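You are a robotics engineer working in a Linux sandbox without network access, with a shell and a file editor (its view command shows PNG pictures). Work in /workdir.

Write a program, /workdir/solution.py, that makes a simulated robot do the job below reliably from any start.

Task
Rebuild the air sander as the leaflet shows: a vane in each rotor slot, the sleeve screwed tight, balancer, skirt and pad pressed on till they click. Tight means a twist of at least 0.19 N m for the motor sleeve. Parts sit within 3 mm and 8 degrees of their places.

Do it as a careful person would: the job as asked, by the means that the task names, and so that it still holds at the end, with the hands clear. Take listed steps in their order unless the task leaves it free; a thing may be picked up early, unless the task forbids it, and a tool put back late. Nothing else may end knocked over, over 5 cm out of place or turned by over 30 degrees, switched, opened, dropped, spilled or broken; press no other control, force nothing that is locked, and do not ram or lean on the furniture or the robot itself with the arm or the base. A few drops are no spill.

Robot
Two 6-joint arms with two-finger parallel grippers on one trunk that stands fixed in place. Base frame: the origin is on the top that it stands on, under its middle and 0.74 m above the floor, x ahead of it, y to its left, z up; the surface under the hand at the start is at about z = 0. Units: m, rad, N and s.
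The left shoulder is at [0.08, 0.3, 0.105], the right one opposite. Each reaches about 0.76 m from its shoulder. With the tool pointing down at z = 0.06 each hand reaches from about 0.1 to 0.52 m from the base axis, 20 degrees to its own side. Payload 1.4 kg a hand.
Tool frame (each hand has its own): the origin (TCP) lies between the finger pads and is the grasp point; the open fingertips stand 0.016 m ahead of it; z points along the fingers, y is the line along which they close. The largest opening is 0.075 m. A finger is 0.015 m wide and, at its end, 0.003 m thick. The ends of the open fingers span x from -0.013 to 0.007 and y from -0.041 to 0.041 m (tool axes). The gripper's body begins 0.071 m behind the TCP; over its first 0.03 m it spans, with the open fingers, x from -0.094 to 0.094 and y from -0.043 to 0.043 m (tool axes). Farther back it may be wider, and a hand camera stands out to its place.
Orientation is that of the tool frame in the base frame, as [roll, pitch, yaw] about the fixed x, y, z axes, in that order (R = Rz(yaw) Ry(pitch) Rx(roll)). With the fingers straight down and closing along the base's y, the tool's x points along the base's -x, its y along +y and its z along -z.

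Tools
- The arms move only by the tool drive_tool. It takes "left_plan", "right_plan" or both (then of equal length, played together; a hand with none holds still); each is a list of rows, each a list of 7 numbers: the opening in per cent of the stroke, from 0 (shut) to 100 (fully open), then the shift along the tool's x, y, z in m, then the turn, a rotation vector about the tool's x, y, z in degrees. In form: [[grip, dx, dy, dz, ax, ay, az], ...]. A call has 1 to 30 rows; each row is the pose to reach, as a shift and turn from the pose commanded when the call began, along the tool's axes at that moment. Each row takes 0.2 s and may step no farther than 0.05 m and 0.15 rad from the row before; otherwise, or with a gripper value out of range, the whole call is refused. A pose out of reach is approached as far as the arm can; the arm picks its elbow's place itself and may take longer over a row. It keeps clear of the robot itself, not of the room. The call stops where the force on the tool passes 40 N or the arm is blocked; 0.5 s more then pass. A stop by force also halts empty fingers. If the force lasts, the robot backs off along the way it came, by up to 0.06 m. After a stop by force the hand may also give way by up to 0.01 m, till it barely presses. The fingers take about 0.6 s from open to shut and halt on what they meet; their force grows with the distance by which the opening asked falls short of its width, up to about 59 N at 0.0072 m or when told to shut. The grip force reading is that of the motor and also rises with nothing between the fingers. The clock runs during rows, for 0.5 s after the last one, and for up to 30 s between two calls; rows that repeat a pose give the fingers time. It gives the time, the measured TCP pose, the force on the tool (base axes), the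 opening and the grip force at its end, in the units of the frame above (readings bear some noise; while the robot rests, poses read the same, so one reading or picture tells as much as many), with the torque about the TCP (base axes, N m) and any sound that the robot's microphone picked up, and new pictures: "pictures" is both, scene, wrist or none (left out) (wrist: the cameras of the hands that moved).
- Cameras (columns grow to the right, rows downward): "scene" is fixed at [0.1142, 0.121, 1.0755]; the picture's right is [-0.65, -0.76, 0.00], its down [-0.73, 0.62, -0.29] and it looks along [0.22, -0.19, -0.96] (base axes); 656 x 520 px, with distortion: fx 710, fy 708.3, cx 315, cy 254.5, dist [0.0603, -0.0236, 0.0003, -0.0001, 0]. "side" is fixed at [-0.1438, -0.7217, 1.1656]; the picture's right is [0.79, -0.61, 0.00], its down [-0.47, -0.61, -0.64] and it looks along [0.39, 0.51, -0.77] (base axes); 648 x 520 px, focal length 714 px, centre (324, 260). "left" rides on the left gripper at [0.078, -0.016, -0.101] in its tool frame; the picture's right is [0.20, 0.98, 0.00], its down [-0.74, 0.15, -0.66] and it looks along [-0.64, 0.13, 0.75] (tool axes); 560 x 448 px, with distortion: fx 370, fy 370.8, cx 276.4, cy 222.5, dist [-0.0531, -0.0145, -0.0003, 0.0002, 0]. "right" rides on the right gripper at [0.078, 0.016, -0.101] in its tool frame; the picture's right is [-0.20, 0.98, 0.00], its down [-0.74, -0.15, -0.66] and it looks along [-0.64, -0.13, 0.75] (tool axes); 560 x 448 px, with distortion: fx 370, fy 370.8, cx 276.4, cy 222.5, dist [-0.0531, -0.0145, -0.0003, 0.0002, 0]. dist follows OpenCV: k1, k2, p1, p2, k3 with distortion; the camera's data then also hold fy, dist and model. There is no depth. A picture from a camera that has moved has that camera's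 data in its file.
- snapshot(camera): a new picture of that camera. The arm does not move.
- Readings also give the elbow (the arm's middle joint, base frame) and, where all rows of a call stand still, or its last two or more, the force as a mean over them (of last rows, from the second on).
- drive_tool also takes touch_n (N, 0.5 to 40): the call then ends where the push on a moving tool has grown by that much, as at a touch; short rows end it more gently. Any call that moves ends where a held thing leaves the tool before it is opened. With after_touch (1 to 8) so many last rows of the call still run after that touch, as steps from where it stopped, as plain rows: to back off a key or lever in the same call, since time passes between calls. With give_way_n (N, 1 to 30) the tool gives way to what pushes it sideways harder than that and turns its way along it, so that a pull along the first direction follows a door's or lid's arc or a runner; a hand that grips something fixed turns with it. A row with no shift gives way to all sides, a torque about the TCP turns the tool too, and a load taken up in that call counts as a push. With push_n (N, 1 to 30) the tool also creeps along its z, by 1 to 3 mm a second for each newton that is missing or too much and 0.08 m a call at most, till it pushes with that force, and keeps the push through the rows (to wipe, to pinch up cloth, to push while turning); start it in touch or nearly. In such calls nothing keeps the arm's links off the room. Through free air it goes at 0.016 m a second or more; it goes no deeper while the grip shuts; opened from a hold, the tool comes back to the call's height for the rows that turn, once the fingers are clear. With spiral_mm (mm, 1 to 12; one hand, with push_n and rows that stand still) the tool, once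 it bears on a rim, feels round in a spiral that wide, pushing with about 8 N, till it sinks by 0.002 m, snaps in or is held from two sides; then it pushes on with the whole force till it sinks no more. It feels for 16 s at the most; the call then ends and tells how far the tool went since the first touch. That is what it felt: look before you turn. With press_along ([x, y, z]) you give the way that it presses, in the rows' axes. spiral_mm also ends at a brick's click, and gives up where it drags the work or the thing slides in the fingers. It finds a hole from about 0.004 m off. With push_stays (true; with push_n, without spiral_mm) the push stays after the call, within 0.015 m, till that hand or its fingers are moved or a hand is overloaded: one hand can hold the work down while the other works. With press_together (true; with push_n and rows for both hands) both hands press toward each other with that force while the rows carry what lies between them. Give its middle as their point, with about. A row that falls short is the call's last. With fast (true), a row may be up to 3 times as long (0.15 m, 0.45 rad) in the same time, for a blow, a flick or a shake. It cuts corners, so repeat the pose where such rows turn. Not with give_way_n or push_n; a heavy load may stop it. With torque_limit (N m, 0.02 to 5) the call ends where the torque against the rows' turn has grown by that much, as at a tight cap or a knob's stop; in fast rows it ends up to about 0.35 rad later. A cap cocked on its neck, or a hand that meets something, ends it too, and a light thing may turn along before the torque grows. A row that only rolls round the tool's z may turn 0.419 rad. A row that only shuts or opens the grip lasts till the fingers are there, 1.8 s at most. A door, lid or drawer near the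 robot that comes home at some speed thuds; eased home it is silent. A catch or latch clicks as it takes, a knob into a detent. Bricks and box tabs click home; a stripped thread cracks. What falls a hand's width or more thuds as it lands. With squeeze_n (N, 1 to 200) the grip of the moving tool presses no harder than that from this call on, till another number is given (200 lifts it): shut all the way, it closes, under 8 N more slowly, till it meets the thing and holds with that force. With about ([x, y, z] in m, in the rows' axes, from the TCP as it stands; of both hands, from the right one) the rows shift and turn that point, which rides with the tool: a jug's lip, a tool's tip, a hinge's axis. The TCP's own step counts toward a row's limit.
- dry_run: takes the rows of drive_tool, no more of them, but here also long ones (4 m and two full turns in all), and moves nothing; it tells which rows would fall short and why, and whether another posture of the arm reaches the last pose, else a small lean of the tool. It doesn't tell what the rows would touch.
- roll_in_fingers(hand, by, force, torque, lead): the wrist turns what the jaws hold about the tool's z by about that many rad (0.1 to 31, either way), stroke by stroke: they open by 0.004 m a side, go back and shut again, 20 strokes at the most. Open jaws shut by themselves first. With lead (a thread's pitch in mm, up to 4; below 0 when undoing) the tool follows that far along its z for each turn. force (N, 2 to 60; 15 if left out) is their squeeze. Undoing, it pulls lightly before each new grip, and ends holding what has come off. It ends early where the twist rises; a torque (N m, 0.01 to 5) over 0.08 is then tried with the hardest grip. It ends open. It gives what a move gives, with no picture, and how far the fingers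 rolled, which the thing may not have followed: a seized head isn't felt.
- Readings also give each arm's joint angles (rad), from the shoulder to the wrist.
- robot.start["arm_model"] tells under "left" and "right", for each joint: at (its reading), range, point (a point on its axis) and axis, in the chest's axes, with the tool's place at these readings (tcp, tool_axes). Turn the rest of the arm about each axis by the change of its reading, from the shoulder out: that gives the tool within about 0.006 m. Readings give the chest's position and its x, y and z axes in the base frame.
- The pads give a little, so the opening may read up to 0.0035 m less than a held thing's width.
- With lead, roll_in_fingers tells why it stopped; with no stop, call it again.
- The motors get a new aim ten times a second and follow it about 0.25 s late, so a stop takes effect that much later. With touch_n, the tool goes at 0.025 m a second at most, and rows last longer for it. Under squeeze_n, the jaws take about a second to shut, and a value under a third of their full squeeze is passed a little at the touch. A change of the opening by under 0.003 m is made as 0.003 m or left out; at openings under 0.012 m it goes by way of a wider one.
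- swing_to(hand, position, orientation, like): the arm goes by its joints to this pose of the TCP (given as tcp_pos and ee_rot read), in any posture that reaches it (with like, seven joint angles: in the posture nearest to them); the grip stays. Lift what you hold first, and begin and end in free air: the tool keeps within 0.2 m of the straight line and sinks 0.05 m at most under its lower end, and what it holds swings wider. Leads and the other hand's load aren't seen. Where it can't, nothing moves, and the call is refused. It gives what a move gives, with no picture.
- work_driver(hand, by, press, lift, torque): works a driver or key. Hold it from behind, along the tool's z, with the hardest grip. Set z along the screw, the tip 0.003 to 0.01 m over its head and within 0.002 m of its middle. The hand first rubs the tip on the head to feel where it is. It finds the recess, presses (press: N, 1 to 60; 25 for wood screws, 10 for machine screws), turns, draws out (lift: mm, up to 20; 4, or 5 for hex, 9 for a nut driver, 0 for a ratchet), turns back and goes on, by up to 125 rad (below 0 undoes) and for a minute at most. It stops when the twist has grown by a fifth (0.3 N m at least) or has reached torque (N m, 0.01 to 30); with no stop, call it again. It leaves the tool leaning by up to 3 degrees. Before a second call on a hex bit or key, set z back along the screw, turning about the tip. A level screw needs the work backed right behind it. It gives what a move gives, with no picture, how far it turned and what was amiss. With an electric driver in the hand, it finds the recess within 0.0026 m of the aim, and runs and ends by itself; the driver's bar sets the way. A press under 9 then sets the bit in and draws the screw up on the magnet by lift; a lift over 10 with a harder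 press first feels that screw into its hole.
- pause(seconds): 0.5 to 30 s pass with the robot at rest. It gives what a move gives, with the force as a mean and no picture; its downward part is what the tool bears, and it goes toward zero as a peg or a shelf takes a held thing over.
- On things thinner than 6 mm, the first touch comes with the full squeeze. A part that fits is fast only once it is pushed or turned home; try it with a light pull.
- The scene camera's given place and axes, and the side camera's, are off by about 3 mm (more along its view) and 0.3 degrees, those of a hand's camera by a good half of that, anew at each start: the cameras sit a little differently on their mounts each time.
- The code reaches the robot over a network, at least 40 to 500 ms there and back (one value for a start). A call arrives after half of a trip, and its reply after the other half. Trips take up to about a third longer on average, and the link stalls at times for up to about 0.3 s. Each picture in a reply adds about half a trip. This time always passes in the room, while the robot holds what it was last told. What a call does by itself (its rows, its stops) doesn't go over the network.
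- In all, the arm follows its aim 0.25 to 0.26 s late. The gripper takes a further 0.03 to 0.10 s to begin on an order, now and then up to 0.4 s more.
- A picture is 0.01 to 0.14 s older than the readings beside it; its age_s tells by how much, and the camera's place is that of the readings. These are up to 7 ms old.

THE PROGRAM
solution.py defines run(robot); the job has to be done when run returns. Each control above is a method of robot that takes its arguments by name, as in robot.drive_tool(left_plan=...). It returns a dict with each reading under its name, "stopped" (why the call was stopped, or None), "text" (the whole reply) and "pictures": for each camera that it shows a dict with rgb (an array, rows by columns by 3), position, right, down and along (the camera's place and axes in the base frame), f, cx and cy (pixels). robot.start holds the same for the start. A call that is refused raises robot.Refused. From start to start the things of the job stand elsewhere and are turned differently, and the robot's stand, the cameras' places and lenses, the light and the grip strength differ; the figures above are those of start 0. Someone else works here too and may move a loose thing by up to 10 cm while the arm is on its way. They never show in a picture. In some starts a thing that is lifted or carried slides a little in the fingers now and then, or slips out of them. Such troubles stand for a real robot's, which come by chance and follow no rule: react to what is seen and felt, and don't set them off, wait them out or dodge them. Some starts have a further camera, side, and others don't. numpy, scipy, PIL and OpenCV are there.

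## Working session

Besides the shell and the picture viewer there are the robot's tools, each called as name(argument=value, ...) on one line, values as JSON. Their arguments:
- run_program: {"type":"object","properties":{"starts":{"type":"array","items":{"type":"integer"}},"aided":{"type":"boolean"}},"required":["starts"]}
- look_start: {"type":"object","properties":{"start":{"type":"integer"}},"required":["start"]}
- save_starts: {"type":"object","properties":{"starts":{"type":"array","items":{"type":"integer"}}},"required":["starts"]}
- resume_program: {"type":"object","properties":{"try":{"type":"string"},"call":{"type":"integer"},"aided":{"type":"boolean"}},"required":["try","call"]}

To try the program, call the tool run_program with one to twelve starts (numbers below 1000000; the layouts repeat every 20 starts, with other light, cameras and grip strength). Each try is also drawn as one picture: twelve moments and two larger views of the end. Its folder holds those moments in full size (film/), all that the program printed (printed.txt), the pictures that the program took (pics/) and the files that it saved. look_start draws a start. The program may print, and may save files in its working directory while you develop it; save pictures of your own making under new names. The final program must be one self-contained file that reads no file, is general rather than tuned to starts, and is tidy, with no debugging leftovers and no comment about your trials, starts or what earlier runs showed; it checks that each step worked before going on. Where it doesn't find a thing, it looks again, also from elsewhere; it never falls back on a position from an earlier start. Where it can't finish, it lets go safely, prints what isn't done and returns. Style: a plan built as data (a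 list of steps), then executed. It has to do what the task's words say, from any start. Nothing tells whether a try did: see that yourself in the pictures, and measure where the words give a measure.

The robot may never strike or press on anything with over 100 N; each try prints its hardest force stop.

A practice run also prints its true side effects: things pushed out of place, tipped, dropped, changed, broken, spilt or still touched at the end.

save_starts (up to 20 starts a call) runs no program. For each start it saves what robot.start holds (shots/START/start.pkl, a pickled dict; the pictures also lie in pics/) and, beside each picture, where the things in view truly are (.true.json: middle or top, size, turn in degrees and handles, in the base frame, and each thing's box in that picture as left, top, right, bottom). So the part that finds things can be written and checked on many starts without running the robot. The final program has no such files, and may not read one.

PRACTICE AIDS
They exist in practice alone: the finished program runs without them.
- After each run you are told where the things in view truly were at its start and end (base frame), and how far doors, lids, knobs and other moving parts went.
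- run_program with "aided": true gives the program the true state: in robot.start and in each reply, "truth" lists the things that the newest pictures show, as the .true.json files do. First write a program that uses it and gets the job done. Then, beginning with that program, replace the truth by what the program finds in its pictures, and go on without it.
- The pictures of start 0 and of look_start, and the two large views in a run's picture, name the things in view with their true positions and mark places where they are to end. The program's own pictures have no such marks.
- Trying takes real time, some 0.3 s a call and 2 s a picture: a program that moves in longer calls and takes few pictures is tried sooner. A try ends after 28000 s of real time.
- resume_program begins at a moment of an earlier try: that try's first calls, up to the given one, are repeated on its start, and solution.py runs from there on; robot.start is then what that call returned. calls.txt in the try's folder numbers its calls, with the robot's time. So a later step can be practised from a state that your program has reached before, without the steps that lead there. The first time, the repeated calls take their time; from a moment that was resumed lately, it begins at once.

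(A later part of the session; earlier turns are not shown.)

```bash
cd /workdir/src; cat a_base.py b_vis.py c_models.py
```

```text
import copy
import functools
import itertools
from collections import namedtuple

import cv2
import numpy as np
from scipy.spatial import ConvexHull
from scipy.spatial.transform import Rotation

MM = 0.001
DEG = np.pi / 180
UP = np.array([0.0, 0.0, 1.0])
HANDS = ("left", "right")


# ---------------------------------------------------------------- poses

def rot(vector):
    return cv2.Rodrigues(np.array(vector, float))[0]


def rotvec(R):
    return Rotation.from_matrix(R).as_rotvec()


def unit(v):
    return np.asarray(v, float) / max(np.linalg.norm(v), 1e-12)


def pose(R, p=(0, 0, 0)):
    T = np.eye(4)
    T[:3, :3], T[:3, 3] = R, p
    return T


def shift(x=0.0, y=0.0, z=0.0):
    return pose(np.eye(3), [x, y, z])


def turn(x=0.0, y=0.0, z=0.0):
    return pose(rot([x, y, z]))


def inv(T):
    return pose(T[:3, :3].T, -T[:3, :3].T @ T[:3, 3])


def apply(T, points):
    return np.asarray(points) @ T[:3, :3].T + T[:3, 3]


def moved(T, twist, about):
    """The pose shifted by twist[:3] and turned by twist[3:] about a point."""
    R = rot(twist[3:])
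    return pose(R, about + twist[:3] - R @ about) @ T


def twist_to(goal, T, about):
    """The twist that moved() needs to bring T to the goal."""
    D = goal @ inv(T)
    return np.r_[apply(D, about) - about, rotvec(D[:3, :3])]


def skew(v):
    return np.cross(np.eye(3), v)


def wrap(angle, period=2 * np.pi):
    return (angle + period / 2) % period - period / 2


def tilt(T):
    return np.arccos(np.clip(T[2, 2], -1, 1))


def yaw(T):
    return np.arctan2(T[1, 0] - T[0, 1], T[0, 0] + T[1, 1])


def toward(heading):
    return np.array([np.cos(heading), np.sin(heading), 0.0])


def tool_axes(heading, lean=0.0, roll=0.0):
    """The fingers down, then leaning toward the heading, then rolled about themselves."""
    return rot([0, 0, heading]) @ rot([0, -lean, 0]) @ np.diag([-1.0, 1, -1]) @ rot([0, 0, roll])


# ---------------------------------------------------------------- solids

class Lathe:
    """A turned solid. The profile runs anticlockwise through (radius, height, mark) in mm.

    The mark says when a ring shows in a picture: "c" also as a crease, "-" never, else as an outline."""

    def __init__(self, profile, place=np.eye(4), step=2.0):
        self.place, self.back = place, inv(place)
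        self.rz = np.array([p[:2] for p in profile], float) * MM
        marks = [p[2] if len(p) > 2 else "o" for p in profile]
        self.run = np.roll(self.rz, -1, 0) - self.rz
        length = np.linalg.norm(self.run, axis=1)
        self.normal = np.c_[self.run[:, 1], -self.run[:, 0]] / length[:, None]
        self.real = self.rz[:, 0] + np.roll(self.rz[:, 0], -1) > 0
        self.middle = apply(place, [0, 0, (self.rz[:, 1].max() + self.rz[:, 1].min()) / 2])
        self.reach = np.hypot(self.rz[:, 0].max(), np.ptp(self.rz[:, 1]) / 2)
        ring, angle, wall, share = [], [], [], []
        for i, mark in enumerate(marks):
            if self.rz[i, 0] > 0:
                n = int(np.clip(round(6.28 * self.rz[i, 0] / MM / step / 8), 2, 9)) * 8
                ring += [i] * n
                angle += list(np.arange(n) * 2 * np.pi / n)
            if self.real[i] and self.normal[i, 0] > 0.2 and length[i] > 1.9 * MM and mark != "-":
                n = max(1, round(length[i] / MM / step))
                wall += [i] * n
                share += list((np.arange(n) + 0.5) / n)
        ring, c, s = np.array(ring), np.cos(angle), np.sin(angle)
        points = np.c_[self.rz[ring, 0] * c, self.rz[ring, 0] * s, self.rz[ring, 1]]
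        faces = [np.c_[n[:, 0] * c, n[:, 0] * s, n[:, 1]] for n in (self.normal[ring - 1], self.normal[ring])]
        marks = np.array(marks)[ring]
        self.cloud = apply(place, points)
        self.rows = np.stack([points, np.c_[-s, c, 0 * c]] + faces, 1)[marks != "-"]
        self.creases = marks[marks != "-"] == "c"
        self.wall, self.share = np.array(wall * 2, int), np.array(share * 2)
        self.side = np.repeat([1.0, -1.0], len(wall))

    def edges(self, eye):
        """The points, tangents and outward normals (0 on a crease) of the edges that face the eye."""
        e = apply(self.back, eye)
        rims = facing(self.rows, self.creases, e)
        r, z = (self.rz[self.wall] + self.run[self.wall] * self.share[:, None]).T
        nr, nz = self.normal[self.wall].T
        cosine = (r - nz * (e[2] - z) / nr) / max(np.hypot(e[0], e[1]), 1e-6)
        angle = np.arctan2(e[1], e[0]) + self.side * np.arccos(np.clip(cosine, -1, 1))
        c, s = np.cos(angle), np.sin(angle)
        walls = np.stack([np.c_[r * c, r * s, z], np.c_[-nz * c, -nz * s, nr], np.c_[nr * c, nr * s, nz]], 1)
        rows = np.r_[rims, walls[np.abs(cosine) < 1]] @ self.place[:3, :3].T
        rows[:, 0] += self.place[:3, 3]
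        return rows

    def hides(self, points, eye):
        p, e = apply(self.back, points), apply(self.back, eye)
        d = (e - p) / np.linalg.norm(e - p, axis=1)[:, None]
        (nr, nz), start, run = self.normal[self.real].T, self.rz[self.real], self.run[self.real]
        h = nr * start[:, 0] + nz * start[:, 1] - nz * p[:, 2:]
        g = -nz * d[:, 2:]
        a = nr ** 2 * (d[:, :2] ** 2).sum(1)[:, None] - g * g
        b = nr ** 2 * (d[:, :2] * p[:, :2]).sum(1)[:, None] - g * h
        disc = b * b - a * (nr ** 2 * (p[:, :2] ** 2).sum(1)[:, None] - h * h)
        hit = np.zeros(len(p), bool)
        for sign in (1, -1):
            s = (-b + sign * np.sqrt(np.maximum(disc, 0))) / np.where(np.abs(a) < 1e-12, 1e-12, a)
            r = np.hypot(p[:, :1] + s * d[:, :1], p[:, 1:2] + s * d[:, 1:2]) - start[:, 0]
            z = p[:, 2:] + s * d[:, 2:] - start[:, 1]
            along = (r * run[:, 0] + z * run[:, 1]) / (run ** 2).sum(1)
            on_face = (along >= 0) & (along <= 1) & (np.abs(r * nr + z * nz) < 1e-5)
            hit |= ((disc > -1e-14) & (s > 0.8 * MM) & on_face).any(1)
        return hit

    def distance(self, points):
        p = apply(self.back, points)
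        start, run = self.rz[self.real], self.run[self.real]
        r, z = np.hypot(p[:, :1], p[:, 1:2]) - start[:, 0], p[:, 2:] - start[:, 1]
        along = np.clip((r * run[:, 0] + z * run[:, 1]) / (run ** 2).sum(1), 0, 1)
        crossing = ((z > 0) != (z > run[:, 1])) & ((z * run[:, 0] - r * run[:, 1]) * run[:, 1] > 0)
        return np.hypot(r - along * run[:, 0], z - along * run[:, 1]).min(1) * (1 - 2 * (crossing.sum(1) % 2))


class Block:
    """A convex solid with the given corners in mm. use(a, b) picks the edges that show in pictures."""

    def __init__(self, corners, step=4.0, creases=False, grown=0.0, use=lambda a, b: True):
        corners = np.array(corners, float)
        hull = ConvexHull(corners * MM)
        self.planes = np.unique(hull.equations.round(7), axis=0) - [0, 0, 0, grown * MM]
        self.middle = (corners.max(0) + corners.min(0)) / 2 * MM
        self.reach = np.linalg.norm(corners * MM - self.middle, axis=1).max() + grown * MM
        self.creases, rows, cloud = creases, [], list(corners * MM)
        for i, (face, others) in enumerate(zip(hull.simplices, hull.neighbors)):
            for k, j in enumerate(others):
                a, b = corners[np.sort(np.delete(face, k))]
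                f, g = hull.equations[[i, j], :3]
                if i < j and f @ g < 0.99:
                    n = max(1, int(np.linalg.norm(b - a) / step))
                    points = (a + (b - a) * (np.arange(n)[:, None] + 1) / (n + 1)) * MM
                    cloud += list(points)
                    rows += [(p, unit(b - a), f, g) for p in points] if use(a, b) else []
        self.rows, self.cloud = np.array(rows).reshape(-1, 4, 3), np.array(cloud)

    def edges(self, eye):
        return facing(self.rows, self.creases, eye)

    def hides(self, points, eye):
        far = np.linalg.norm(eye - points, axis=1)
        rate = (eye - points) / far[:, None] @ self.planes[:, :3].T
        s = -(points @ self.planes[:, :3].T + self.planes[:, 3]) / np.where(np.abs(rate) < 1e-9, 1e-9, rate)
        enter = np.maximum(np.where(rate < 0, s, -9).max(1), 0)
        return np.minimum(np.where(rate >= 0, s, 9).min(1), far) - enter > 0.3 * MM

    def distance(self, points):
        return (points @ self.planes[:, :3].T + self.planes[:, 3]).max(1)


def unseen(a, b):
    return False


def box(x0, x1, y0, y1, z0, z1, **options):
    return Block([(x, y, z) for x in (x0, x1) for y in (y0, y1) for z in (z0, z1)], **options)


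def facing(rows, creases, eye):
    """Of edge points (place, tangent and the normals of both faces), those that the eye sees as an edge."""
    p, t, f, g = rows.transpose(1, 0, 2)
    a, b = ((eye - p) * f).sum(1) > 0, ((eye - p) * g).sum(1) > 0
    return np.stack([p, t, (f + g) * (a != b)[:, None]], 1)[(a != b) | (a & b & creases)]


def hidden(points, eye, bodies):
    """Which points the bodies, each a list of solids with its pose, hide from the eye."""
    out = np.zeros(len(points), bool)
    for solids, T in bodies:
        back = inv(T)
        p, e = apply(back, points), apply(back, eye)
        d = (p - e) / np.linalg.norm(p - e, axis=1)[:, None]
        for solid in solids:
            to = solid.middle - e
            near = ~out & (to @ to - (d @ to) ** 2 < solid.reach ** 2)
            if near.any():
                out[near] = solid.hides(p[near], e)
    return out


def clearance(solids, T, bodies, enough=0.02):
    """The least distance between the solids at a pose and the bodies, as far as it is under enough."""
    middles, reaches = np.array([s.middle for s in solids]), np.array([s.reach for s in solids])
    for others, P in bodies:
        there = inv(P) @ T
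        back, places = inv(there), apply(there, middles)
        for other in others:
            if (np.linalg.norm(places - other.middle, axis=1) - reaches).min() - other.reach < enough:
                for i in np.flatnonzero(other.distance(places) - reaches < enough):
                    enough = min(enough, other.distance(apply(there, solids[i].cloud)).min(),
                                 solids[i].distance(apply(back, other.cloud)).min())
    return enough


# ---------------------------------------------------------------- pictures

class View:
    """A picture with its camera's lens and pose, and the bodies that stood in the way when it was taken."""

    def __init__(self, picture):
        self.rgb = picture["rgb"]
        self.smooth = cv2.GaussianBlur(self.rgb.astype(np.float32), (0, 0), 0.7)
        u, _, v = np.linalg.svd(np.c_[picture["right"], picture["down"], picture["along"]])
        self.T = pose(u @ v, picture["position"])
        self.f = np.array([picture["f"], picture.get("fy", picture["f"])])
        self.c = np.array([picture["cx"], picture["cy"]])
        self.dist = np.array(picture.get("dist", np.zeros(5)), float)
        self.screens = []

    @property
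    def eye(self):
        return self.T[:3, 3]

    def red(self):
        """The same picture with nothing but its red things in it, as bright in shadow as in light."""
        view, redness = copy.copy(self), self.smooth @ np.float32([1, -2, 1])
        peak = cv2.blur(cv2.dilate(cv2.blur(redness, (3, 3)), np.ones((15, 15))), (7, 7))
        view.smooth = np.dstack([redness * 50 / np.maximum(peak, 28)] * 3)
        return view

    def project(self, points):
        X = (np.asarray(points) - self.eye) @ self.T[:3, :3]
        xy = X[..., :2] / np.maximum(X[..., 2:], 1e-3)
        x, y = xy[..., 0], xy[..., 1]
        k1, k2, p1, p2, k3 = self.dist
        r2 = np.minimum(x * x + y * y, 1.5)
        bend = np.stack([2 * p1 * x * y + p2 * (r2 + 2 * x * x), p1 * (r2 + 2 * y * y) + 2 * p2 * x * y], -1)
        return (xy * (1 + r2 * (k1 + r2 * (k2 + r2 * k3)))[..., None] + bend) * self.f + self.c

    def inside(self, uv, border=3):
        return ((uv > border) & (uv < np.array(self.rgb.shape[1::-1]) - 1 - border)).all(-1)

    def rays(self, uv):
        lens = np.array([[self.f[0], 0, self.c[0]], [0, self.f[1], self.c[1]], [0, 0, 1]])
        xy = cv2.undistortPoints(np.array(uv, float).reshape(-1, 1, 2), lens, self.dist)[:, 0]
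        return np.c_[xy, np.ones(len(xy))] @ self.T[:3, :3].T

    def on_level(self, uv, z):
        d = self.rays(uv)
        return self.eye + d * ((z - self.eye[2]) / np.minimum(d[:, 2], -1e-6))[:, None]

    def sample(self, uv, image=None):
        uv = np.asarray(uv, np.float32)
        image = self.smooth if image is None else image
        return cv2.remap(image, uv[..., 0], uv[..., 1], cv2.INTER_LINEAR, borderMode=cv2.BORDER_REPLICATE)

    def outline(self, solids, T, others=()):
        """The edge points of a body that show: places, pixels and normals in the picture (outward, on an outline)."""
        eye = apply(inv(T), self.eye)
        rows = np.concatenate([s.edges(eye) for s in solids]) @ T[:3, :3].T
        rows[:, 0] += T[:3, 3]
        rows = rows[self.inside(self.project(rows[:, 0]))]
        p, t, out = rows[~hidden(rows[:, 0], self.eye, [(solids, T), *others, *self.screens])].transpose(1, 0, 2)
        uv = self.project(p)
        along = self.project(p + t * 1e-4) - uv
        normal = np.c_[along[:, 1], -along[:, 0]] / np.maximum(np.linalg.norm(along, axis=1), 1e-9)[:, None]
        outward = ((self.project(p + out * 1e-4) - uv) * normal).sum(1)
        return p, uv, normal * np.where(outward < 0, -1, 1)[:, None]

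    def silhouette(self, points):
        """The pixels within the hull of some points."""
        corners = cv2.convexHull(self.project(points).clip(-2000, 2000).round().astype(np.int32))
        return cv2.fillConvexPoly(np.zeros(self.rgb.shape[:2], np.uint8), corners, 1)

    def slopes(self, p, uv, about):
        """How the pixels of points move for a shift and for a turn about a point."""
        grad = np.stack([self.project(p + d) - uv for d in np.eye(3) * 1e-5], -1) * 1e5
        return np.concatenate([grad, np.cross((p - about)[:, None], grad)], -1)

    def match(self, uv, normal, spread):
        """For each edge point, the offset to the likeliest edge in the picture and that edge's strength."""
        reach = int(2.5 * spread + 2.5)
        offsets = np.arange(-reach, reach + 0.1, 0.5)
        line = uv[:, None] + normal[:, None] * offsets[None, :, None]
        along = np.c_[-normal[:, 1], normal[:, 0]][:, None] * 1.3
        colour = (self.sample(line - along) + self.sample(line) + self.sample(line + along)) / 3
        g = np.linalg.norm(colour[:, 2:] - colour[:, :-2], axis=2)
        left, mid, right = g[:, :-2], g[:, 1:-1], g[:, 2:]
        strength = edge_strength(mid)
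        score = strength * ((mid >= left) & (mid > right)) * np.exp(-0.5 * (offsets[2:-2] / (1.3 * spread)) ** 2)
        i, k = np.arange(len(uv)), score.argmax(1)
        a, b, c = left[i, k], mid[i, k], right[i, k]
        offset = offsets[2:-2][k] + 0.25 * (a - c) / np.minimum(a - 2 * b + c, -1e-6)
        return np.where(score[i, k] > 0, offset, 0), strength[i, k] * (score[i, k] > 0)

    @functools.lru_cache(4)
    def ridges(self):
        """How strong an edge runs through each pixel, for eight directions of the edge's normal."""
        gx, gy = [cv2.Sobel(self.smooth, -1, *d, scale=0.125) for d in ((1, 0), (0, 1))]
        xx, yy, xy = [cv2.transform(a, np.ones((1, 3))) for a in (gx * gx, gy * gy, gx * gy)]
        g, angle = np.sqrt(xx + yy), 0.5 * np.arctan2(2 * xy, xx - yy)
        v, u = np.indices(g.shape, dtype=np.float32)
        sides = [cv2.remap(g, u + s * np.cos(angle), v + s * np.sin(angle), cv2.INTER_LINEAR) for s in (-1, 1)]
        on = (g >= sides[0]) & (g > sides[1]) & (g > 5)
        maps, askew = np.zeros((8, *g.shape), np.uint8), wrap(angle[on] - np.arange(8)[:, None] * np.pi / 8, np.pi)
        maps[:, on] = edge_strength(g[on]) * np.maximum(0, 1 - (askew / 0.5) ** 2) * 255
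        return maps

    @functools.lru_cache(10)
    def edge_maps(self, blur):
        """How near each pixel lies to a strong edge of each direction."""
        return np.array([np.minimum(cv2.GaussianBlur(m * np.float32(2.5 * blur), (0, 0), blur), 204).astype(np.uint8) for m in self.ridges()])


def edge_strength(step):
    return np.minimum(step ** 2 / (step ** 2 + 10.0 ** 2) * np.sqrt(np.sqrt(step + 10)) / 2.7, 1)


def spread_of(shifts, turns, R=np.eye(3)):
    """The covariance of a pose with these standard deviations along and about the axes R."""
    axes = np.kron(np.eye(2), R)
    return axes @ np.diag(np.r_[np.broadcast_to(shifts, 3), np.broadcast_to(turns, 3)] ** 2) @ axes.T


def search(views, solids, T, prior, about, others, count):
    """Poses within the prior at which many of a body's edges lie on edges in the pictures, the best first."""
    root, seen = np.linalg.cholesky(prior), []
    for view in views:
        p, uv, normal = view.outline(solids, T, others)
        keep = np.linspace(0, len(p) - 1, min(len(p), 150)).astype(int)
        if len(p):
            p, uv, normal = p[keep], uv[keep], normal[keep]
            sector = np.rint(np.arctan2(normal[:, 1], normal[:, 0]) * 8 / np.pi).astype(int) % 8
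            seen.append((view, uv, sector, view.slopes(p, uv, about) @ root, normal))
    if not seen:
        return []
    across = np.concatenate([np.einsum("ni,nij->nj", normal, J) for *_, J, normal in seen])
    gains, axes = np.linalg.eigh(across.T @ across / len(across))
    pixels = np.sqrt(np.maximum(gains, 1e-9))
    random = np.random.default_rng(0)
    samples = np.r_[np.zeros((1, 6)), random.normal(size=(3000, 6)) * 1.3]
    blurs = [b for b in (6, 3) if b < pixels.max() * 0.8] + [1.5, 1.5]
    for blur in blurs:
        score = 0
        for view, uv, sector, J, _ in seen:
            maps = view.edge_maps(blur)
            u, v = [np.clip(uv[:, i] + 0.5 + (samples @ axes.T) @ J[:, i].T, 0, maps.shape[2 - i] - 1).astype(int) for i in (0, 1)]
            score = score + maps[sector, v, u].sum(1, dtype=int) / (255 * len(across))
        score, best = score - 0.004 * (samples ** 2).sum(1), []
        while len(best) < 12 and score.max() > -1:
            best.append(samples[score.argmax()])
            score[np.linalg.norm((samples - best[-1]) * pixels, axis=1) < 1.2 * blur] = -2
        steps = random.normal(size=(len(best), 150, 6)) * np.minimum(0.5 * blur / pixels, 0.7)
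        steps[:, 0] = 0
        samples = (np.array(best)[:, None] + steps).reshape(-1, 6)
    return [moved(T, root @ axes @ s, about) for s in best[:count]]


class Fit:
    """A body's pose in some pictures, the share of its edges that bear it out, and its covariance about a point."""

    def __init__(self, views, solids, T, prior, about, others=(), start=None, spreads=(2, 1.4, 1, 0.7)):
        info = np.linalg.inv(prior)
        self.T = T if start is None else start
        for spread in spreads:
            off = twist_to(self.T, T, about)
            H, b, support, self.count = info.copy(), -info @ off, 0.0, 0
            for view in views:
                p, uv, normal = view.outline(solids, self.T, others)
                if len(p):
                    offset, weight = view.match(uv, normal, spread)
                    J = np.einsum("ni,nij->nj", normal, view.slopes(p, uv, about))
                    w = weight / (1 + (offset / spread) ** 2) / (1.0 + 0.25 * spread ** 2)
                    H, b = H + J.T * w @ J, b + J.T @ (w * offset)
                    support += (weight * np.exp(-0.5 * (offset / 0.8) ** 2)).sum()
                    self.count += len(p)
            self.T = moved(self.T, np.linalg.solve(H, b), about)
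        self.cov, self.quality = np.linalg.inv(H), support / max(self.count, 1)
        self.score = support / (self.count + 5) - 0.003 * off @ info @ off


def locate(views, solids, T, prior, about, others=(), tries=3):
    """The best fit of a body that is thought to be at T, give or take the prior."""
    starts = search(views, solids, T, prior, about, others, tries) or [T]
    return max((Fit(views, solids, T, prior, about, others, start) for start in starts), key=lambda fit: fit.score)


# ---------------------------------------------------------------- the hand, the work station and the parts

MOUNT = {"left": pose(rot(np.radians([-34.35, -27.92, 74.68])), [0.0775, -0.0157, -0.1012]),
         "right": pose(rot(np.radians([-29.48, -36.2, 96.83])), [0.0775, 0.0157, -0.1013])}
STROKE = 0.075


@functools.lru_cache(128)
def fingers(gap, grown=0.0):
    """The two fingers in the tool frame, for an opening in mm."""
    def section(side, z, back, inner, outer):
        return [(x, side * (gap / 2 + y), z) for x, y in ((8.4, inner), (8.4, outer), (back, inner), (back, inner + 1))]

    def lengthwise(a, b):
        return abs(a[2] - b[2]) > 5

    solids = []
    for side in (1, -1):
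        tip, knee = section(side, 11.2, -4.4, -1.2, 1.65), section(side, -14.9, -26.9, -0.05, 6.25)
        waist, root = section(side, -43.4, -51.6, 1.2, 18.1), section(side, -70, -75, 2.4, 29)
        solids += [Block(tip + knee, 1.5, grown=grown, use=lambda a, b: lengthwise(a, b) or min(a[2], b[2]) > 0),
                   Block(knee + waist, 2.5, grown=grown, use=lengthwise), Block(waist + root, 8, grown=grown, use=unseen)]
    return solids


TIP, JAW_FRONT, JAW_BACK = 16.3 * MM, 8.2 * MM, -8 * MM


@functools.lru_cache(128)
def jaws(gap, grown=0.0):
    """The room that the two fingers take up in the tool frame, for an opening in mm."""
    def section(side, z, back, outer):
        return [(x, side * (gap / 2 + y), z) for x, y in ((8.3, 0), (8.3, outer), (back, 0), (back, min(outer, 3)))]

    solids = []
    for side in (1, -1):
        tip, knee, root = section(side, 16.3, -8, 3.3), section(side, -15, -27, 7), section(side, -70, -75, 29)
        solids += [Block(tip + knee, 4, grown=grown, use=unseen), Block(knee + root, 8, grown=grown, use=unseen)]
    return solids


PALM = [box(-60, 22, -72, 72, -110, -68, step=15, use=unseen), box(-94, 12, -72, 72, -110, -62, step=15, use=unseen)]
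WRIST = [box(-88, 0, -44, 44, -215, -110, step=15, use=unseen), box(0, 104, -42, 42, -150, -104, step=15, use=unseen),
         box(70, 104, -42, 42, -110, -86, step=15, use=unseen)]

BOARD_TOP, PLATE_TOP = 0.012, 0.0252
BOARD = box(-155, 165, -365, 355, 0, 12, step=7, creases=True, use=lambda a, b: min(a[2], b[2]) > 0)
PLATE = box(-65, 65, -90, 70, 14.4, 25.2)
BLOCK = box(10, 60, 130, 180, 12, 23.6, creases=True)
RACK = box(93.4, 117.5, 121.5, 318, 12, 18.4, step=6, creases=True)
SLABS = [BOARD, PLATE, BLOCK, RACK]
ALONG_HANDLE = pose(rot([np.pi / 2, 0, 0]), [0, 0, 0.0519])
SANDER = [
    Lathe([(0, 25, "-"), (31, 25, "-"), (31, 45, "-"), (30.5, 52), (29.8, 57), (29.1, 62), (26, 66, "-"), (22, 67.5, "-"), (0, 67.5, "-")]),
    Lathe([(0, 67.5, "-"), (23.55, 67.9), (23.55, 79.4), (22.85, 80.1), (21.5, 80.1, "-"), (20.5, 79, "-"), (20.5, 74, "-"), (0, 74, "-")]),
    Lathe([(31, 25, "-"), (38, 25, "-"), (38, 48, "-"), (31, 48, "-")]),
    Lathe([(0, 20, "-"), (11.6, 20, "-"), (11.6, 40), (11.6, 66), (0, 66, "-")], ALONG_HANDLE),
    Lathe([(0, 66, "-"), (5.85, 66), (5.85, 94), (0, 94, "-")], ALONG_HANDLE),
    box(38, 70, -14, 14, 36, 49, use=unseen)]
STATION = SLABS + SANDER
RACK_PLACES = [pose(rot([0, 0, -np.pi / 2]), [0.105, 0.143 + 0.038 * k, BOARD_TOP]) for k in range(5)]
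TABLE = [box(-900, 900, -1200, 1200, -50, 0, step=999, use=unseen)]
SHEET = [Block([(x + d, y, z) for x, z in ((0, 5), (160, 266)) for y in (-210, 210) for d in (0, 2)], 8)]
LEAFLET = [Block([(x, y, z) for x, z in ((-7, 0), (220, 0), (220, 272), (158, 272)) for y in (-216, 216)], 20, use=unseen)]

SLOTS = 5
SLOT_PITCH = 2 * np.pi / SLOTS


def sector(inner, outer, z0, z1, **options):
    """A slice of a disc with the given (radius, angle) corners inside and outside."""
    return Block([(r * np.cos(a), r * np.sin(a), z) for r, a in inner + outer for z in (z0, z1)], 1.5, True, **options)


def rotor_solids():
    def shows(a, b):
        return a[2] == b[2] or abs(wrap(np.arctan2(a[1], a[0]), SLOT_PITCH)) < 0.2

    half = np.arcsin(1.95 / 14)
    lobes = [sector([(3.3, a + SLOT_PITCH / 2)], [(14, a + b) for b in np.linspace(half, SLOT_PITCH - half, 5)], 10, 30, use=shows)
             for a in np.arange(SLOTS) * SLOT_PITCH]
    return lobes + [Lathe([(0, 0, "-"), (3.3, 0), (4.1, 0.8), (4.1, 10, "-"), (5, 10, "-"), (5, 30), (5, 55.1, "c"), (4.1, 56), (0, 56, "-")])]


def balancer_solids():
    def shows(a, b):
        return abs(a[1] + b[1]) > 1

    weight = sector([], [(16.5, np.pi + a) for a in np.linspace(-1.11, 1.11, 5)], 0, 12, use=shows)
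    return [Lathe([(5, 0, "-"), (10, 0), (10, 10.6, "c"), (8.6, 12), (0, 12, "-"), (0, 9, "-"), (5, 9, "-")]), weight,
            Lathe([(0, 12, "-"), (5, 12), (5, 19, "c"), (4, 20), (0, 20, "-")], shift(PIN))]


PIN = 0.002
SHAPES = {
    "rear plate": [Lathe([(0, 0, "-"), (19.8, 0), (19.8, 14.7, "c"), (16.8, 14.7, "-"), (16.8, 17, "c"), (5.3, 17), (4.5, 16.2), (4.5, 6, "-"), (0, 6, "-")])],
    "rotor": rotor_solids(),
    "cylinder": [Lathe([(17.1, 0), (19.9, 0), (19.9, 21.8, "c"), (17.1, 21.8, "c")])],
    "vane": [box(-5, 5, -1.5, 1.5, 0, 20, step=1.0)],
    "front plate": [Lathe([(5.4, 0), (19.9, 0), (19.9, 10.6, "c"), (6.3, 10.7), (5.4, 9.8)])],
    "sleeve": [Lathe([(23.6, 0, "-"), (27.45, 0), (27.45, 48.3, "c"), (24.5, 48.3, "-"), (24.5, 54.8), (11.8, 54.8, "c"), (11.8, 52, "-"), (23.6, 52, "-")])],
    "balancer": balancer_solids(),
    "skirt": [Lathe([(24.9, 0), (28.55, 0), (28.55, 17.5, "c"), (24.9, 17.5, "c")])],
    "pad": [Lathe([(5, 0, "-"), (17.8, 0), (17.8, 11.5, "-"), (25.15, 11.5), (25.15, 21.8, "c"), (0, 21.8, "-"), (0, 8, "-"), (5, 8, "-")])]}
```

```bash
cd /workdir/src; cat d_chain.py e_arm.py f_cell.py
```

```text
# ---------------------------------------------------------------- arms

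JOINTS = [0, 1, 3, 4, 5, 6]


class Chain:
    """The kinematics of one arm as its motors read. Works on single postures and on stacks of them."""

    def __init__(self, start, hand):
        model = start["arm_model"][hand]
        chest = pose(np.array(start["chest axes"]).T, start["chest position"])
        self.at, self.range = np.array(model["at"])[JOINTS], np.array(model["range"])[JOINTS]
        self.point = apply(chest, np.array(model["point"])[JOINTS])
        self.axis = np.array([unit(chest[:3, :3] @ model["axis"][j]) for j in JOINTS])
        u, _, v = np.linalg.svd(np.array(model["tool_axes"]).T)
        self.tool = chest @ pose(u @ v, model["tcp"])
        self.screws = np.zeros((6, 4, 4))
        for screw, axis, point in zip(self.screws, self.axis, self.point):
            screw[:3, :3], screw[:3, 3] = skew(axis), np.cross(point, axis)

    def links(self, q):
        """The tool's pose, and a point and the direction of each joint's axis."""
        angle = (np.asarray(q) - self.at)[..., None, None]
        steps = np.eye(4) + np.sin(angle) * self.screws + (1 - np.cos(angle)) * (self.screws @ self.screws)
        T, points, axes = np.eye(4), [], []
        for i in range(6):
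            T = T @ steps[..., i, :, :]
            points.append(T[..., :3, :3] @ self.point[i] + T[..., :3, 3])
            axes.append(T[..., :3, :3] @ self.axis[i])
        return T @ self.tool, np.stack(points, -2), np.stack(axes, -2)

    def forward(self, q):
        return self.links(q)[0]

    def jacobian(self, q, point=None):
        T, points, axes = self.links(q)
        point = T[..., None, :3, 3] if point is None else point
        return T, np.concatenate([np.cross(axes, point - points), axes], -1).swapaxes(-1, -2)

    def inverse(self, goal, q=None):
        """The joint angles for a tool pose, and how far they stay inside their ranges (negative: no such posture)."""
        if q is None:
            q = np.tile(self.at, goal.shape[:-2] + (1,))
            to, now = goal[..., :2, 3] - self.point[0, :2], self.tool[:2, 3] - self.point[0, :2]
            q[..., 0] += (np.arctan2(to[..., 1], to[..., 0]) - np.arctan2(now[1], now[0])) * self.axis[0, 2]
            twist = self.forward(q)[..., :3, :3].swapaxes(-1, -2) @ goal[..., :3, :3]
            spin = np.arctan2(twist[..., 1, 0] - twist[..., 0, 1], twist[..., 0, 0] + twist[..., 1, 1])
            q[..., 5] += spin * np.sign(self.axis[5] @ self.tool[:3, 2])
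        q = q + np.zeros(goal.shape[:-2] + (6,))
        for _ in range(25):
            T, J = self.jacobian(q)
            error = np.concatenate([goal[..., :3, 3] - T[..., :3, 3], rotvec(goal[..., :3, :3] @ T[..., :3, :3].swapaxes(-1, -2))], -1)
            miss = np.abs(error).max(-1)
            if miss.max() < 1e-6:
                break
            Jt = J.swapaxes(-1, -2)
            step = np.linalg.solve(Jt @ J + 1e-5 * np.eye(6), Jt @ error[..., None])[..., 0]
            q = q + step / np.maximum(1, np.abs(step).max(-1, keepdims=True) / 0.4)
        middle = self.range.mean(1)
        q = middle + wrap(q - middle)
        return q, np.where(miss < 1e-4, self.margin(q), -9.0)

    def margin(self, q):
        return np.minimum(q - self.range[:, 0], self.range[:, 1] - q).min(-1)


STIFFNESS = np.array([80.0, 80, 80, 10, 10, 10])
LAG = np.array([[7.5, 16, 13, 17, 14.5, 16], [-7.5, -19, -19, -17, -14.5, -16]]) * 1e-3
SLACK = np.array([3, 1, 1, 1, 2, 1]) * 1e-3
JITTER = np.array([4.5, 2.5, 2.5, 2.2, 6, 2.0]) * 1e-3
ROW_SHIFT, ROW_TURN, ROWS = 0.047, 0.14, 30


class Failed(Exception):
    """A step, or one try at it, did not work."""


class Arm:
    """One arm: what its motors aim at, how they lag, and what the pictures have shown of its true pose."""

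    def __init__(self, cell, hand):
        self.cell, self.hand, self.chain = cell, hand, Chain(cell.robot.start, hand)
        self.side = 1 if hand == "left" else -1
        self.q = self.aim = None
        self.lag, self.slack, self.driven = LAG.copy(), np.zeros(6), np.zeros(6)
        self.base, self.tip, self.local, self.mount = np.eye(4), np.eye(4), np.eye(4), MOUNT[hand]
        self.offset, self.play = np.zeros(6), -np.array([3, 0, 0, 0, 2, 1]) * 1e-3
        self.cov = np.diag(np.r_[[0.02] * 6, [0.003] * 6, [0.005] * 3, [0.05] * 3, [0.008, 0.008, 0.004], [0.01] * 3] ** 2)
        self.opening, self.gap = STROKE, STROKE
        self.load, self.grip, self.hold, self.weight = None, None, None, 0.0

    def read(self, reply):
        R = Rotation.from_euler("xyz", reply[self.hand + "_ee_rot"]).as_matrix()
        q, _ = self.chain.inverse(pose(R, reply[self.hand + "_tcp_pos"]), np.array(reply[self.hand + "_joint angles"])[JOINTS])
        if self.q is not None:
            step = q - self.q
            real = (np.abs(step) > 0.004) | (self.driven * step > 0.001)
            self.slack = np.clip(self.slack + step * real / SLACK, -1, 1)
        self.driven = np.zeros(6)
        self.q, self.gap = q, max(reply[self.hand + "_finger_gap"], 0.0)

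    # Where the tool truly is, in the station's frame.

    def model(self, q):
        return self.base @ self.chain.forward(q + self.offset + self.play * self.slack) @ self.tip

    def pose(self, q=None):
        return self.local @ self.model(self.q if q is None else q)

    def posture(self, T, near=None):
        """The joint readings at which the tool has a pose, and their margin to the joints' ends."""
        extra = self.offset + self.play * self.slack
        q, margin = self.chain.inverse(inv(self.local @ self.base) @ T @ inv(self.tip), None if near is None else near + extra)
        return q - extra, np.where((margin > -9) & self.unfolded(q), self.chain.margin(q - extra), -9.0)

    def jacobian(self, point, q=None):
        q = self.q if q is None else q
        _, J = self.chain.jacobian(q + self.offset, apply(inv(self.base), point))
        return np.kron(np.eye(2), self.base[:3, :3]) @ J

    @property
    def foot(self):
        return apply(self.base, self.chain.point[0])

    def heading(self, point):
        return np.arctan2(*(point - self.foot)[1::-1])

    def camera(self):
        """The camera's pose by the model, its covariance, and how it changes with the model's numbers."""
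        T = self.model(self.q)
        eye = apply(T, self.mount[:3, 3])
        J, lever = self.jacobian(eye), [np.block([[np.eye(3), -skew(eye - p)], [np.zeros((3, 3)), np.eye(3)]]) for p in (T[:3, 3], self.foot)]
        slopes = np.hstack([J, J * self.slack, lever[0] @ np.kron(np.eye(2), T[:3, :3]), lever[1]])
        return T @ self.mount, slopes @ self.cov @ slopes.T + spread_of(0.6 * MM, 0.0025), slopes

    def learn(self, seen, cov):
        """Takes in the camera's pose as a picture shows it."""
        T, prior, slopes = self.camera()
        gain = self.cov @ slopes.T @ np.linalg.inv(prior)
        change = gain @ twist_to(seen, T, T[:3, 3])
        self.cov = self.cov - gain @ (prior - cov) @ gain.T
        self.offset, self.play = self.offset + change[:6], self.play + change[6:12]
        self.tip = self.tip @ pose(rot(change[15:18]), change[12:15])
        self.base = moved(self.base, change[18:], self.foot)
        self.local = seen @ inv(self.model(self.q) @ self.mount)

    # What the arm takes up.

    def bodies(self, q=None, gap=None, grown=0.0):
        return [(jaws(round((self.gap if gap is None else gap) / MM), grown) + PALM + WRIST, self.pose(q))]

    def limbs(self, q=None):
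        """Points along the arm from the elbow to the palm."""
        q = self.q if q is None else q
        T, points, _ = self.chain.links(q + self.offset)
        line = apply(self.base, np.r_[points[2:5], [apply(T, [-0.03, 0, -0.13])]])
        return np.concatenate([np.linspace(a, b, 5) for a, b in zip(line, line[1:])])

    def unfolded(self, q, lenience=0.0):
        """Whether the hand and its camera keep away from the arm's own base and from the trunk."""
        T = self.chain.forward(q)
        points = (T[..., None, :3, :3] @ np.array([[0.088, 0, -0.11], [0, 0, 0]])[..., None])[..., :2, 0] + T[..., None, :2, 3]
        return (np.linalg.norm(points - self.chain.point[0, :2], axis=-1).min(-1) > 0.108 - lenience) & (np.linalg.norm(points, axis=-1).min(-1) > 0.123 - lenience)

    # Moving.

    def send(self, aims, leeway=0.12, **options):
        """Has the motors aim at these postures one row after another."""
        steps = [self.aim]
        for aim in np.clip(aims, *self.chain.range.T):
            a, b = self.chain.forward(np.array([steps[-1], aim]))
            size = max(np.linalg.norm(b[:3, 3] - a[:3, 3]) / ROW_SHIFT, np.linalg.norm(rotvec(a[:3, :3].T @ b[:3, :3])) / ROW_TURN)
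            steps += list(np.linspace(steps[-1], aim, 2 if size < 1 else int(size * 1.1) + 2)[1:])
        for first in range(1, len(steps), ROWS):
            chunk = np.array(steps[first:first + ROWS])
            rows = inv(self.chain.forward(self.aim)) @ self.chain.forward(chunk)
            plan = np.c_[np.full(len(rows), self.opening / STROKE * 100), rows[:, :3, 3], rotvec(rows[:, :3, :3]) / DEG]
            reply = self.cell.call("drive_tool", pictures="none", **{self.hand + "_plan": plan.tolist()}, **options)
            self.aim = chunk[-1]
            if reply["stopped"] or np.abs(self.aim - self.q).max() > leeway:
                self.swing(self.q)
                raise Failed(f"the {self.hand} arm was stopped: {reply['stopped'] or 'it fell short'}")

    def swing(self, q):
        T = self.chain.forward(q)
        self.cell.call("swing_to", hand=self.hand, position=T[:3, 3].tolist(), orientation=Rotation.from_matrix(T[:3, :3]).as_euler("xyz").tolist())
        self.aim = q

    def follow(self, path, wait=2, preload=0.0, free=True):
        """Moves through the postures, aiming ahead of each joint by its friction. preload adds to the aim."""
        path, start = np.array(path), self.q
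        aims, way = [], np.zeros(6)
        for step, q, extra in zip(np.diff(np.r_[[start], path], axis=0), path, np.zeros(path.shape) + preload):
            way = np.where(np.abs(step) > 1e-4, np.sign(step), way)
            aims.append(q + self.lead(way) + self.bearing(q) + extra)
        self.driven = way
        self.send(aims + aims[-1:] * wait, 0.12 if free else 0.6)
        wanted, went = path[-1] - start, self.q - start
        if free and np.abs(wanted).max() < 0.08:
            gain = np.where(went * way < 0.001, 0.8, 0.3) * (wanted * way > 0.001)
            self.lag += gain * np.clip(wanted - went, -0.005, 0.005) * [way > 0, way < 0]
            self.lag = np.clip(self.lag, LAG - 0.012, LAG + 0.012)
        dbg.moved(self, wanted, went, free)  #D

    def lead(self, way):
        """How far the aim has to lead each joint for it to move this way, or to rest."""
        return np.choose(np.sign(way).astype(int) + 1, [self.lag[1], self.lag.mean(0), self.lag[0]])

    def bearing(self, q):
        """How far the aim has to lead for the arm to bear its load."""
        return self.push(self.pose(q)[:3, 3], UP * self.weight, q=q) if self.weight else 0.0

    def push(self, point, force, torque=(0, 0, 0), q=None):
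        """How far the aim has to lead for the tool to give a force and a torque at a point."""
        return np.r_[force, torque] @ self.jacobian(point, q) / STIFFNESS

    def line(self, goal, step=0.012, start=None):
        """The postures along a straight line to a pose."""
        T, near = self.pose(start), self.q if start is None else start
        twist = twist_to(goal, T, T[:3, 3])
        n = int(max(np.linalg.norm(twist[:3]) / step, np.linalg.norm(twist[3:]) / 0.1)) + 1
        path, margin = self.posture(np.array([moved(T, twist * (k + 1) / n, T[:3, 3]) for k in range(n)]), near)
        if margin.min() < -0.02:
            raise Failed(f"the {self.hand} arm cannot reach there")
        return path

    def slide(self, goal, step=0.012):
        self.follow(self.line(goal, step))

    def best_step(self, twist, point, weights):
        """The joint step for a small twist of a point. Each joint that moves adds jitter, so few are used."""
        J, wanted = weights @ self.jacobian(point), weights @ twist
        best = wanted @ wanted, np.zeros(6)
        for choice in range(1, 64):
            used = [j for j in range(6) if choice >> j & 1]
            step = np.zeros(6)
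            step[used] = np.linalg.solve(J[:, used].T @ J[:, used] + 30 * np.eye(len(used)), J[:, used].T @ wanted)
            cost = ((J @ step - wanted) ** 2).sum() + ((J[:, used] * JITTER[used]) ** 2).sum() * 0.5
            if cost < best[0] and self.chain.margin(self.q + step) > 0:
                best = cost, step
        return best[1]

    def settle(self, goal, point, spread, tries=5):
        """Nudges the tool until it is at the goal within the spread, a covariance about the point. Tells whether it moved."""
        weights = np.linalg.cholesky(np.linalg.inv(spread)).T
        for count in range(tries):
            twist = twist_to(goal, self.pose(), point)
            step = self.best_step(twist, point, weights)
            if np.linalg.norm(weights @ twist) < 1 or not step.any():
                return count > 0
            self.follow([self.q + step])
        return True

    def set_opening(self, opening, squeeze=None):
        self.opening = opening
        self.send([self.q + self.lag.mean(0) + self.bearing(self.q)] * 2, 0.6, **({} if squeeze is None else {"squeeze_n": squeeze}))


# ---------------------------------------------------------------- the cell: looking and getting about

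class Lost(Failed):
    """A part is not where it was thought to be."""

    def __init__(self, part, where):
        super().__init__(f"the {part.kind} is not {where}")
        self.part = part


class Part:
    """A part of the sander and what is known of it."""

    def __init__(self, kind):
        self.kind, self.solids = kind, SHAPES[kind]
        self.cloud = np.concatenate([s.cloud for s in self.solids])
        self.height, self.radius = self.cloud[:, 2].max(), np.hypot(*self.cloud[:, :2].T).max()
        self.period = {"rotor": SLOT_PITCH, "vane": np.pi, "balancer": 2 * np.pi}.get(kind, 1e-6)
        self.T, self.last, self.seated, self.clicked = None, None, False, False

    def like(self, T, other):
        """Of the poses in which the part looks as it does at T, the one nearest to the other."""
        angle = yaw(inv(T) @ other)
        return T @ turn(z=angle - wrap(angle, self.period))

    def lose(self):
        if self.T is not None:
            self.T, self.last = None, self.T

    def middle(self, T=None):
        return apply(self.T if T is None else T, [0, 0, self.height / 2])

    def find(self, views, T, prior, others, tries=3):
        """The part's best fit in the pictures, near a pose."""
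        if self.kind == "vane":
            views = [view.red for view in views if view.inside(view.project(self.middle(T)), -30)]
        fit = locate(views, self.solids, T, prior, self.middle(T), others, tries)
        dbg.quiet or dbg.fitted(self, views, fit, T, others)  #D
        return fit


class Cell:
    """The robot, the station and the parts. Poses are in the station's frame: on the table under the sander's axis."""

    def __init__(self, robot):
        self.robot = robot
        self.arms = [Arm(self, hand) for hand in HANDS]
        self.parts = [Part(kind) for kind in SHAPES for _ in range(SLOTS if kind == "vane" else 1)]
        self.room = [(TABLE, np.eye(4)), (LEAFLET, shift(0.175, -0.11)), (LEAFLET, shift(0.175, 0.11))]
        for arm in self.arms:
            arm.read(robot.start)

    def call(self, name, **arguments):
        try:
            reply = getattr(self.robot, name)(**arguments)
        except self.robot.Refused as refusal:
            raise Failed(f"{name} was refused: {refusal}") from None
        dbg.called(self, name, arguments, reply)  #D
        for arm in self.arms if name != "snapshot" else ():
            arm.read(reply)
            if arm.load and any(sound in str(reply.get("heard")) for sound in ("snap", "click")):
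                arm.load.clicked = True
        return reply

    def other(self, arm):
        return self.arms[arm is self.arms[0]]

    def part(self, kind):
        return next(part for part in self.parts if part.kind == kind)

    def things(self, *leave_out):
        """The parts that rest somewhere, as bodies."""
        held = [arm.load for arm in self.arms]
        return [(p.solids, p.T) for p in self.parts if p.T is not None and p not in held and p not in leave_out]

    def carried(self, *leave_out):
        return [(arm.load.solids, arm.pose() @ arm.hold) for arm in self.arms if arm.load and arm.load not in leave_out]

    def obstacles(self, *leave_out):
        return [(STATION, np.eye(4))] + self.room + self.things(*leave_out)

    # Looking.

    def find_mount(self, arm, picture):
        """Corrects the camera's place on the hand from the fingers in its picture."""
        view = View(picture)
        view.T, view.screens = MOUNT[arm.hand], [(PALM, np.eye(4))]
        fit = locate([view], fingers(round(arm.gap / MM, 1)), np.eye(4), spread_of(1.7 * MM, 0.003), view.eye)
        arm.mount = inv(fit.T) @ MOUNT[arm.hand]

    def look(self, arm):
        """A picture from the hand, with the camera's pose taken from the station in it."""
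        view = View(self.call("snapshot", camera=arm.hand)["pictures"][arm.hand])
        own, hands = fingers(round(arm.gap / MM * 2) / 2, 0.7) + PALM, self.other(arm).bodies(grown=2.0)
        for _ in range(3):
            view.T, prior, _ = arm.camera()
            view.screens = [(own, view.T @ inv(arm.mount))] + hands
            fit = locate([view], STATION, np.eye(4), prior, view.eye, self.things() + self.carried(), tries=2)
            rough = np.trace(prior[3:, 3:]) > 0.02 ** 2
            if fit.quality < 0.42 or fit.count < (150 if rough else 20):
                arm.local = np.eye(4)
                break
            arm.learn(inv(fit.T) @ view.T, fit.cov + (prior * 0.02 if rough else 0))
            if not rough:
                break
        view.T, view.screens = arm.pose() @ arm.mount, [(own, arm.pose())] + hands
        dbg.looked(self, arm, view, fit, prior)  #D
        return view

    def aim_camera(self, arm, point, distance, elevation, beside=()):
        """Takes the hand to where its camera sees a point and leaves the other arm room for the postures beside."""
        choices = list(itertools.product((0, 0.3, -0.3, 0.6, -0.6, 0.9, -0.9), (0, 0.15, -0.15, -0.3, -0.45), (0, 0.025, 0.05, 0.08, 0.12), (0.12, 0.3, -0.05)))
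        choices.sort(key=lambda c: abs(c[0]) * 0.7 + abs(c[1]) * 2 + c[2] * 12 + abs(c[3] - 0.12))
        poses = []
        for swerve, steeper, farther, below in choices:
            heading, angle = arm.heading(point) + swerve, elevation + steeper
            R = tool_axes(heading, 0.86 - angle + below)
            eye = point + (distance + farther) * (UP * np.sin(angle) - toward(heading) * np.cos(angle))
            poses.append(pose(R, eye - R @ (arm.mount[:3, 3] * [1, 0, 1])))
        free = (q for q, margin in zip(*arm.posture(np.array(poses)))
                if margin > 0.04 and self.room_for(arm, q, self.obstacles(), 0.016) >= 0.016 and all(self.apart(arm, q, b) > 0.01 for b in beside))
        arm.opening = STROKE
        for from_afar, postures in enumerate(itertools.tee(itertools.islice(free, 8))):
            if from_afar:
                self.go(arm, self.way(arm, self.parking(arm)))
            for q in postures:
                if self.way(arm, q, alone=not beside):
                    return self.travel(arm, q)
        raise Failed(f"the {arm.hand} camera cannot get a view")

    # Getting about.

    def room_for(self, arm, q, bodies, enough, gap=None):
        """How far the hand and its load stay from the bodies at a posture."""
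        (solids, T), = arm.bodies(q, gap)
        room = clearance(solids, T, bodies, enough)
        return clearance(arm.load.solids, T @ arm.hold, bodies, room) if arm.load else room

    def apart(self, arm, q, other_q=None):
        """How much room is left between the arms beyond what the robot keeps by itself."""
        other = self.other(arm)
        limbs, hands = [arm.limbs(q), other.limbs(other_q)], arm.bodies(q) + other.bodies(other_q)
        crosswise = min(s.distance(apply(inv(T), points)).min() for (_, T), points in zip(hands, limbs[::-1]) for s in PALM + WRIST)
        return min(np.linalg.norm(limbs[0][:, None] - limbs[1], axis=2).min() - 0.13, crosswise - 0.07, clearance(*hands[0], hands[1:], 0.05) - 0.022)

    def raised(self, arm, q, level, radius=0.0):
        """The posture lifted by shoulder and elbow until the tool is at least at a level, and so far from the arm's base."""
        q, place = q.copy(), arm.pose(q)[:3, 3]
        rise = max(level - place[2], 0) * UP + max(radius - np.linalg.norm((place - arm.foot)[:2]), 0) * toward(arm.heading(place))
        for _ in range(4):
            q[1:3] += np.linalg.lstsq(arm.jacobian(arm.pose(q)[:3, 3], q)[:3, 1:3], rise / 4, rcond=None)[0]
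        return np.clip(q, *(arm.chain.range + [0.02, -0.02]).T) if rise.any() else q

    def between(self, arm, a, b, step):
        size = max(np.linalg.norm(arm.pose(a)[:3, 3] - arm.pose(b)[:3, 3]), np.abs(b - a).max() * 0.28)
        return list(np.linspace(a, b, int(size / step) + 2)[1:]) if size > 0 else []

    def way(self, arm, goal, alone=False):
        """The corners of a way to a posture that keeps clear of everything, or None."""
        bodies, ends = self.obstacles(), [arm.q, goal]
        rooms = [self.room_for(arm, q, bodies, 0.015) - 0.001 for q in ends]
        places = [arm.pose(q)[:3, 3] for q in ends]
        closest = min(0, self.apart(arm, arm.q) - 0.002)

        def free(q, lenience):
            place = arm.pose(q)[:3, 3]
            wanted = min(0.014, *[room + 0.12 * max(np.linalg.norm(place - p) + min(room, 0) * 3 - lenience, 0) for room, p in zip(rooms, places)])
            return (self.room_for(arm, q, bodies, max(wanted, 0)) >= wanted and arm.limbs(q)[:, 2].min() > 0.09
                    and (alone or self.apart(arm, q) >= closest) and (arm.unfolded(q, 0.012) or not arm.unfolded(arm.q, 0.01)))

        levels = [0.0, 0.07, 0.1, 0.13, 0.16, 0.19, 0.22, 0.26]
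        if np.linalg.norm((places[0] - places[1])[:2]) > 0.08:
            levels = levels[3 if arm.load else 2:]
        for lenience, radius, level in itertools.product((0.005, 0.06, 0.15), (0.0, 0.24, 0.29), levels):
            corners = [arm.q] + [self.raised(arm, q, level, radius) for q in ends] + [goal]
            if all(free(q, lenience) for a, b in zip(corners, corners[1:]) for q in self.between(arm, a, b, 0.011)):
                return corners
        return None

    def travel(self, arm, goal):
        """Takes the arm to a posture. The other arm makes way if it has to."""
        corners = self.way(arm, goal)
        if corners is None and self.way(arm, goal, alone=True) is not None:
            other = self.other(arm)
            for bearing in (0.15, 0.8):
                if corners is None:
                    self.go(other, self.way(other, self.parking(other, bearing)))
                    corners = self.way(arm, goal)
        self.go(arm, corners)

    def go(self, arm, corners):
        if corners is None:
            raise Failed(f"there is no free way for the {arm.hand} arm")
        legs = [self.between(arm, a, b, 0.035) for a, b in zip(corners, corners[1:])]
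        path = [q for leg in legs for q in leg + leg[-1:]]
        if path:
            arm.follow(path, wait=1)

    def park(self, arm):
        self.travel(arm, self.parking(arm))

    def parking(self, arm, bearing=0.15):
        bearing *= arm.side
        return arm.posture(pose(tool_axes(bearing, 0.45), arm.foot * [1, 1, 0] + toward(bearing) * 0.28 + UP * 0.2))[0]
```

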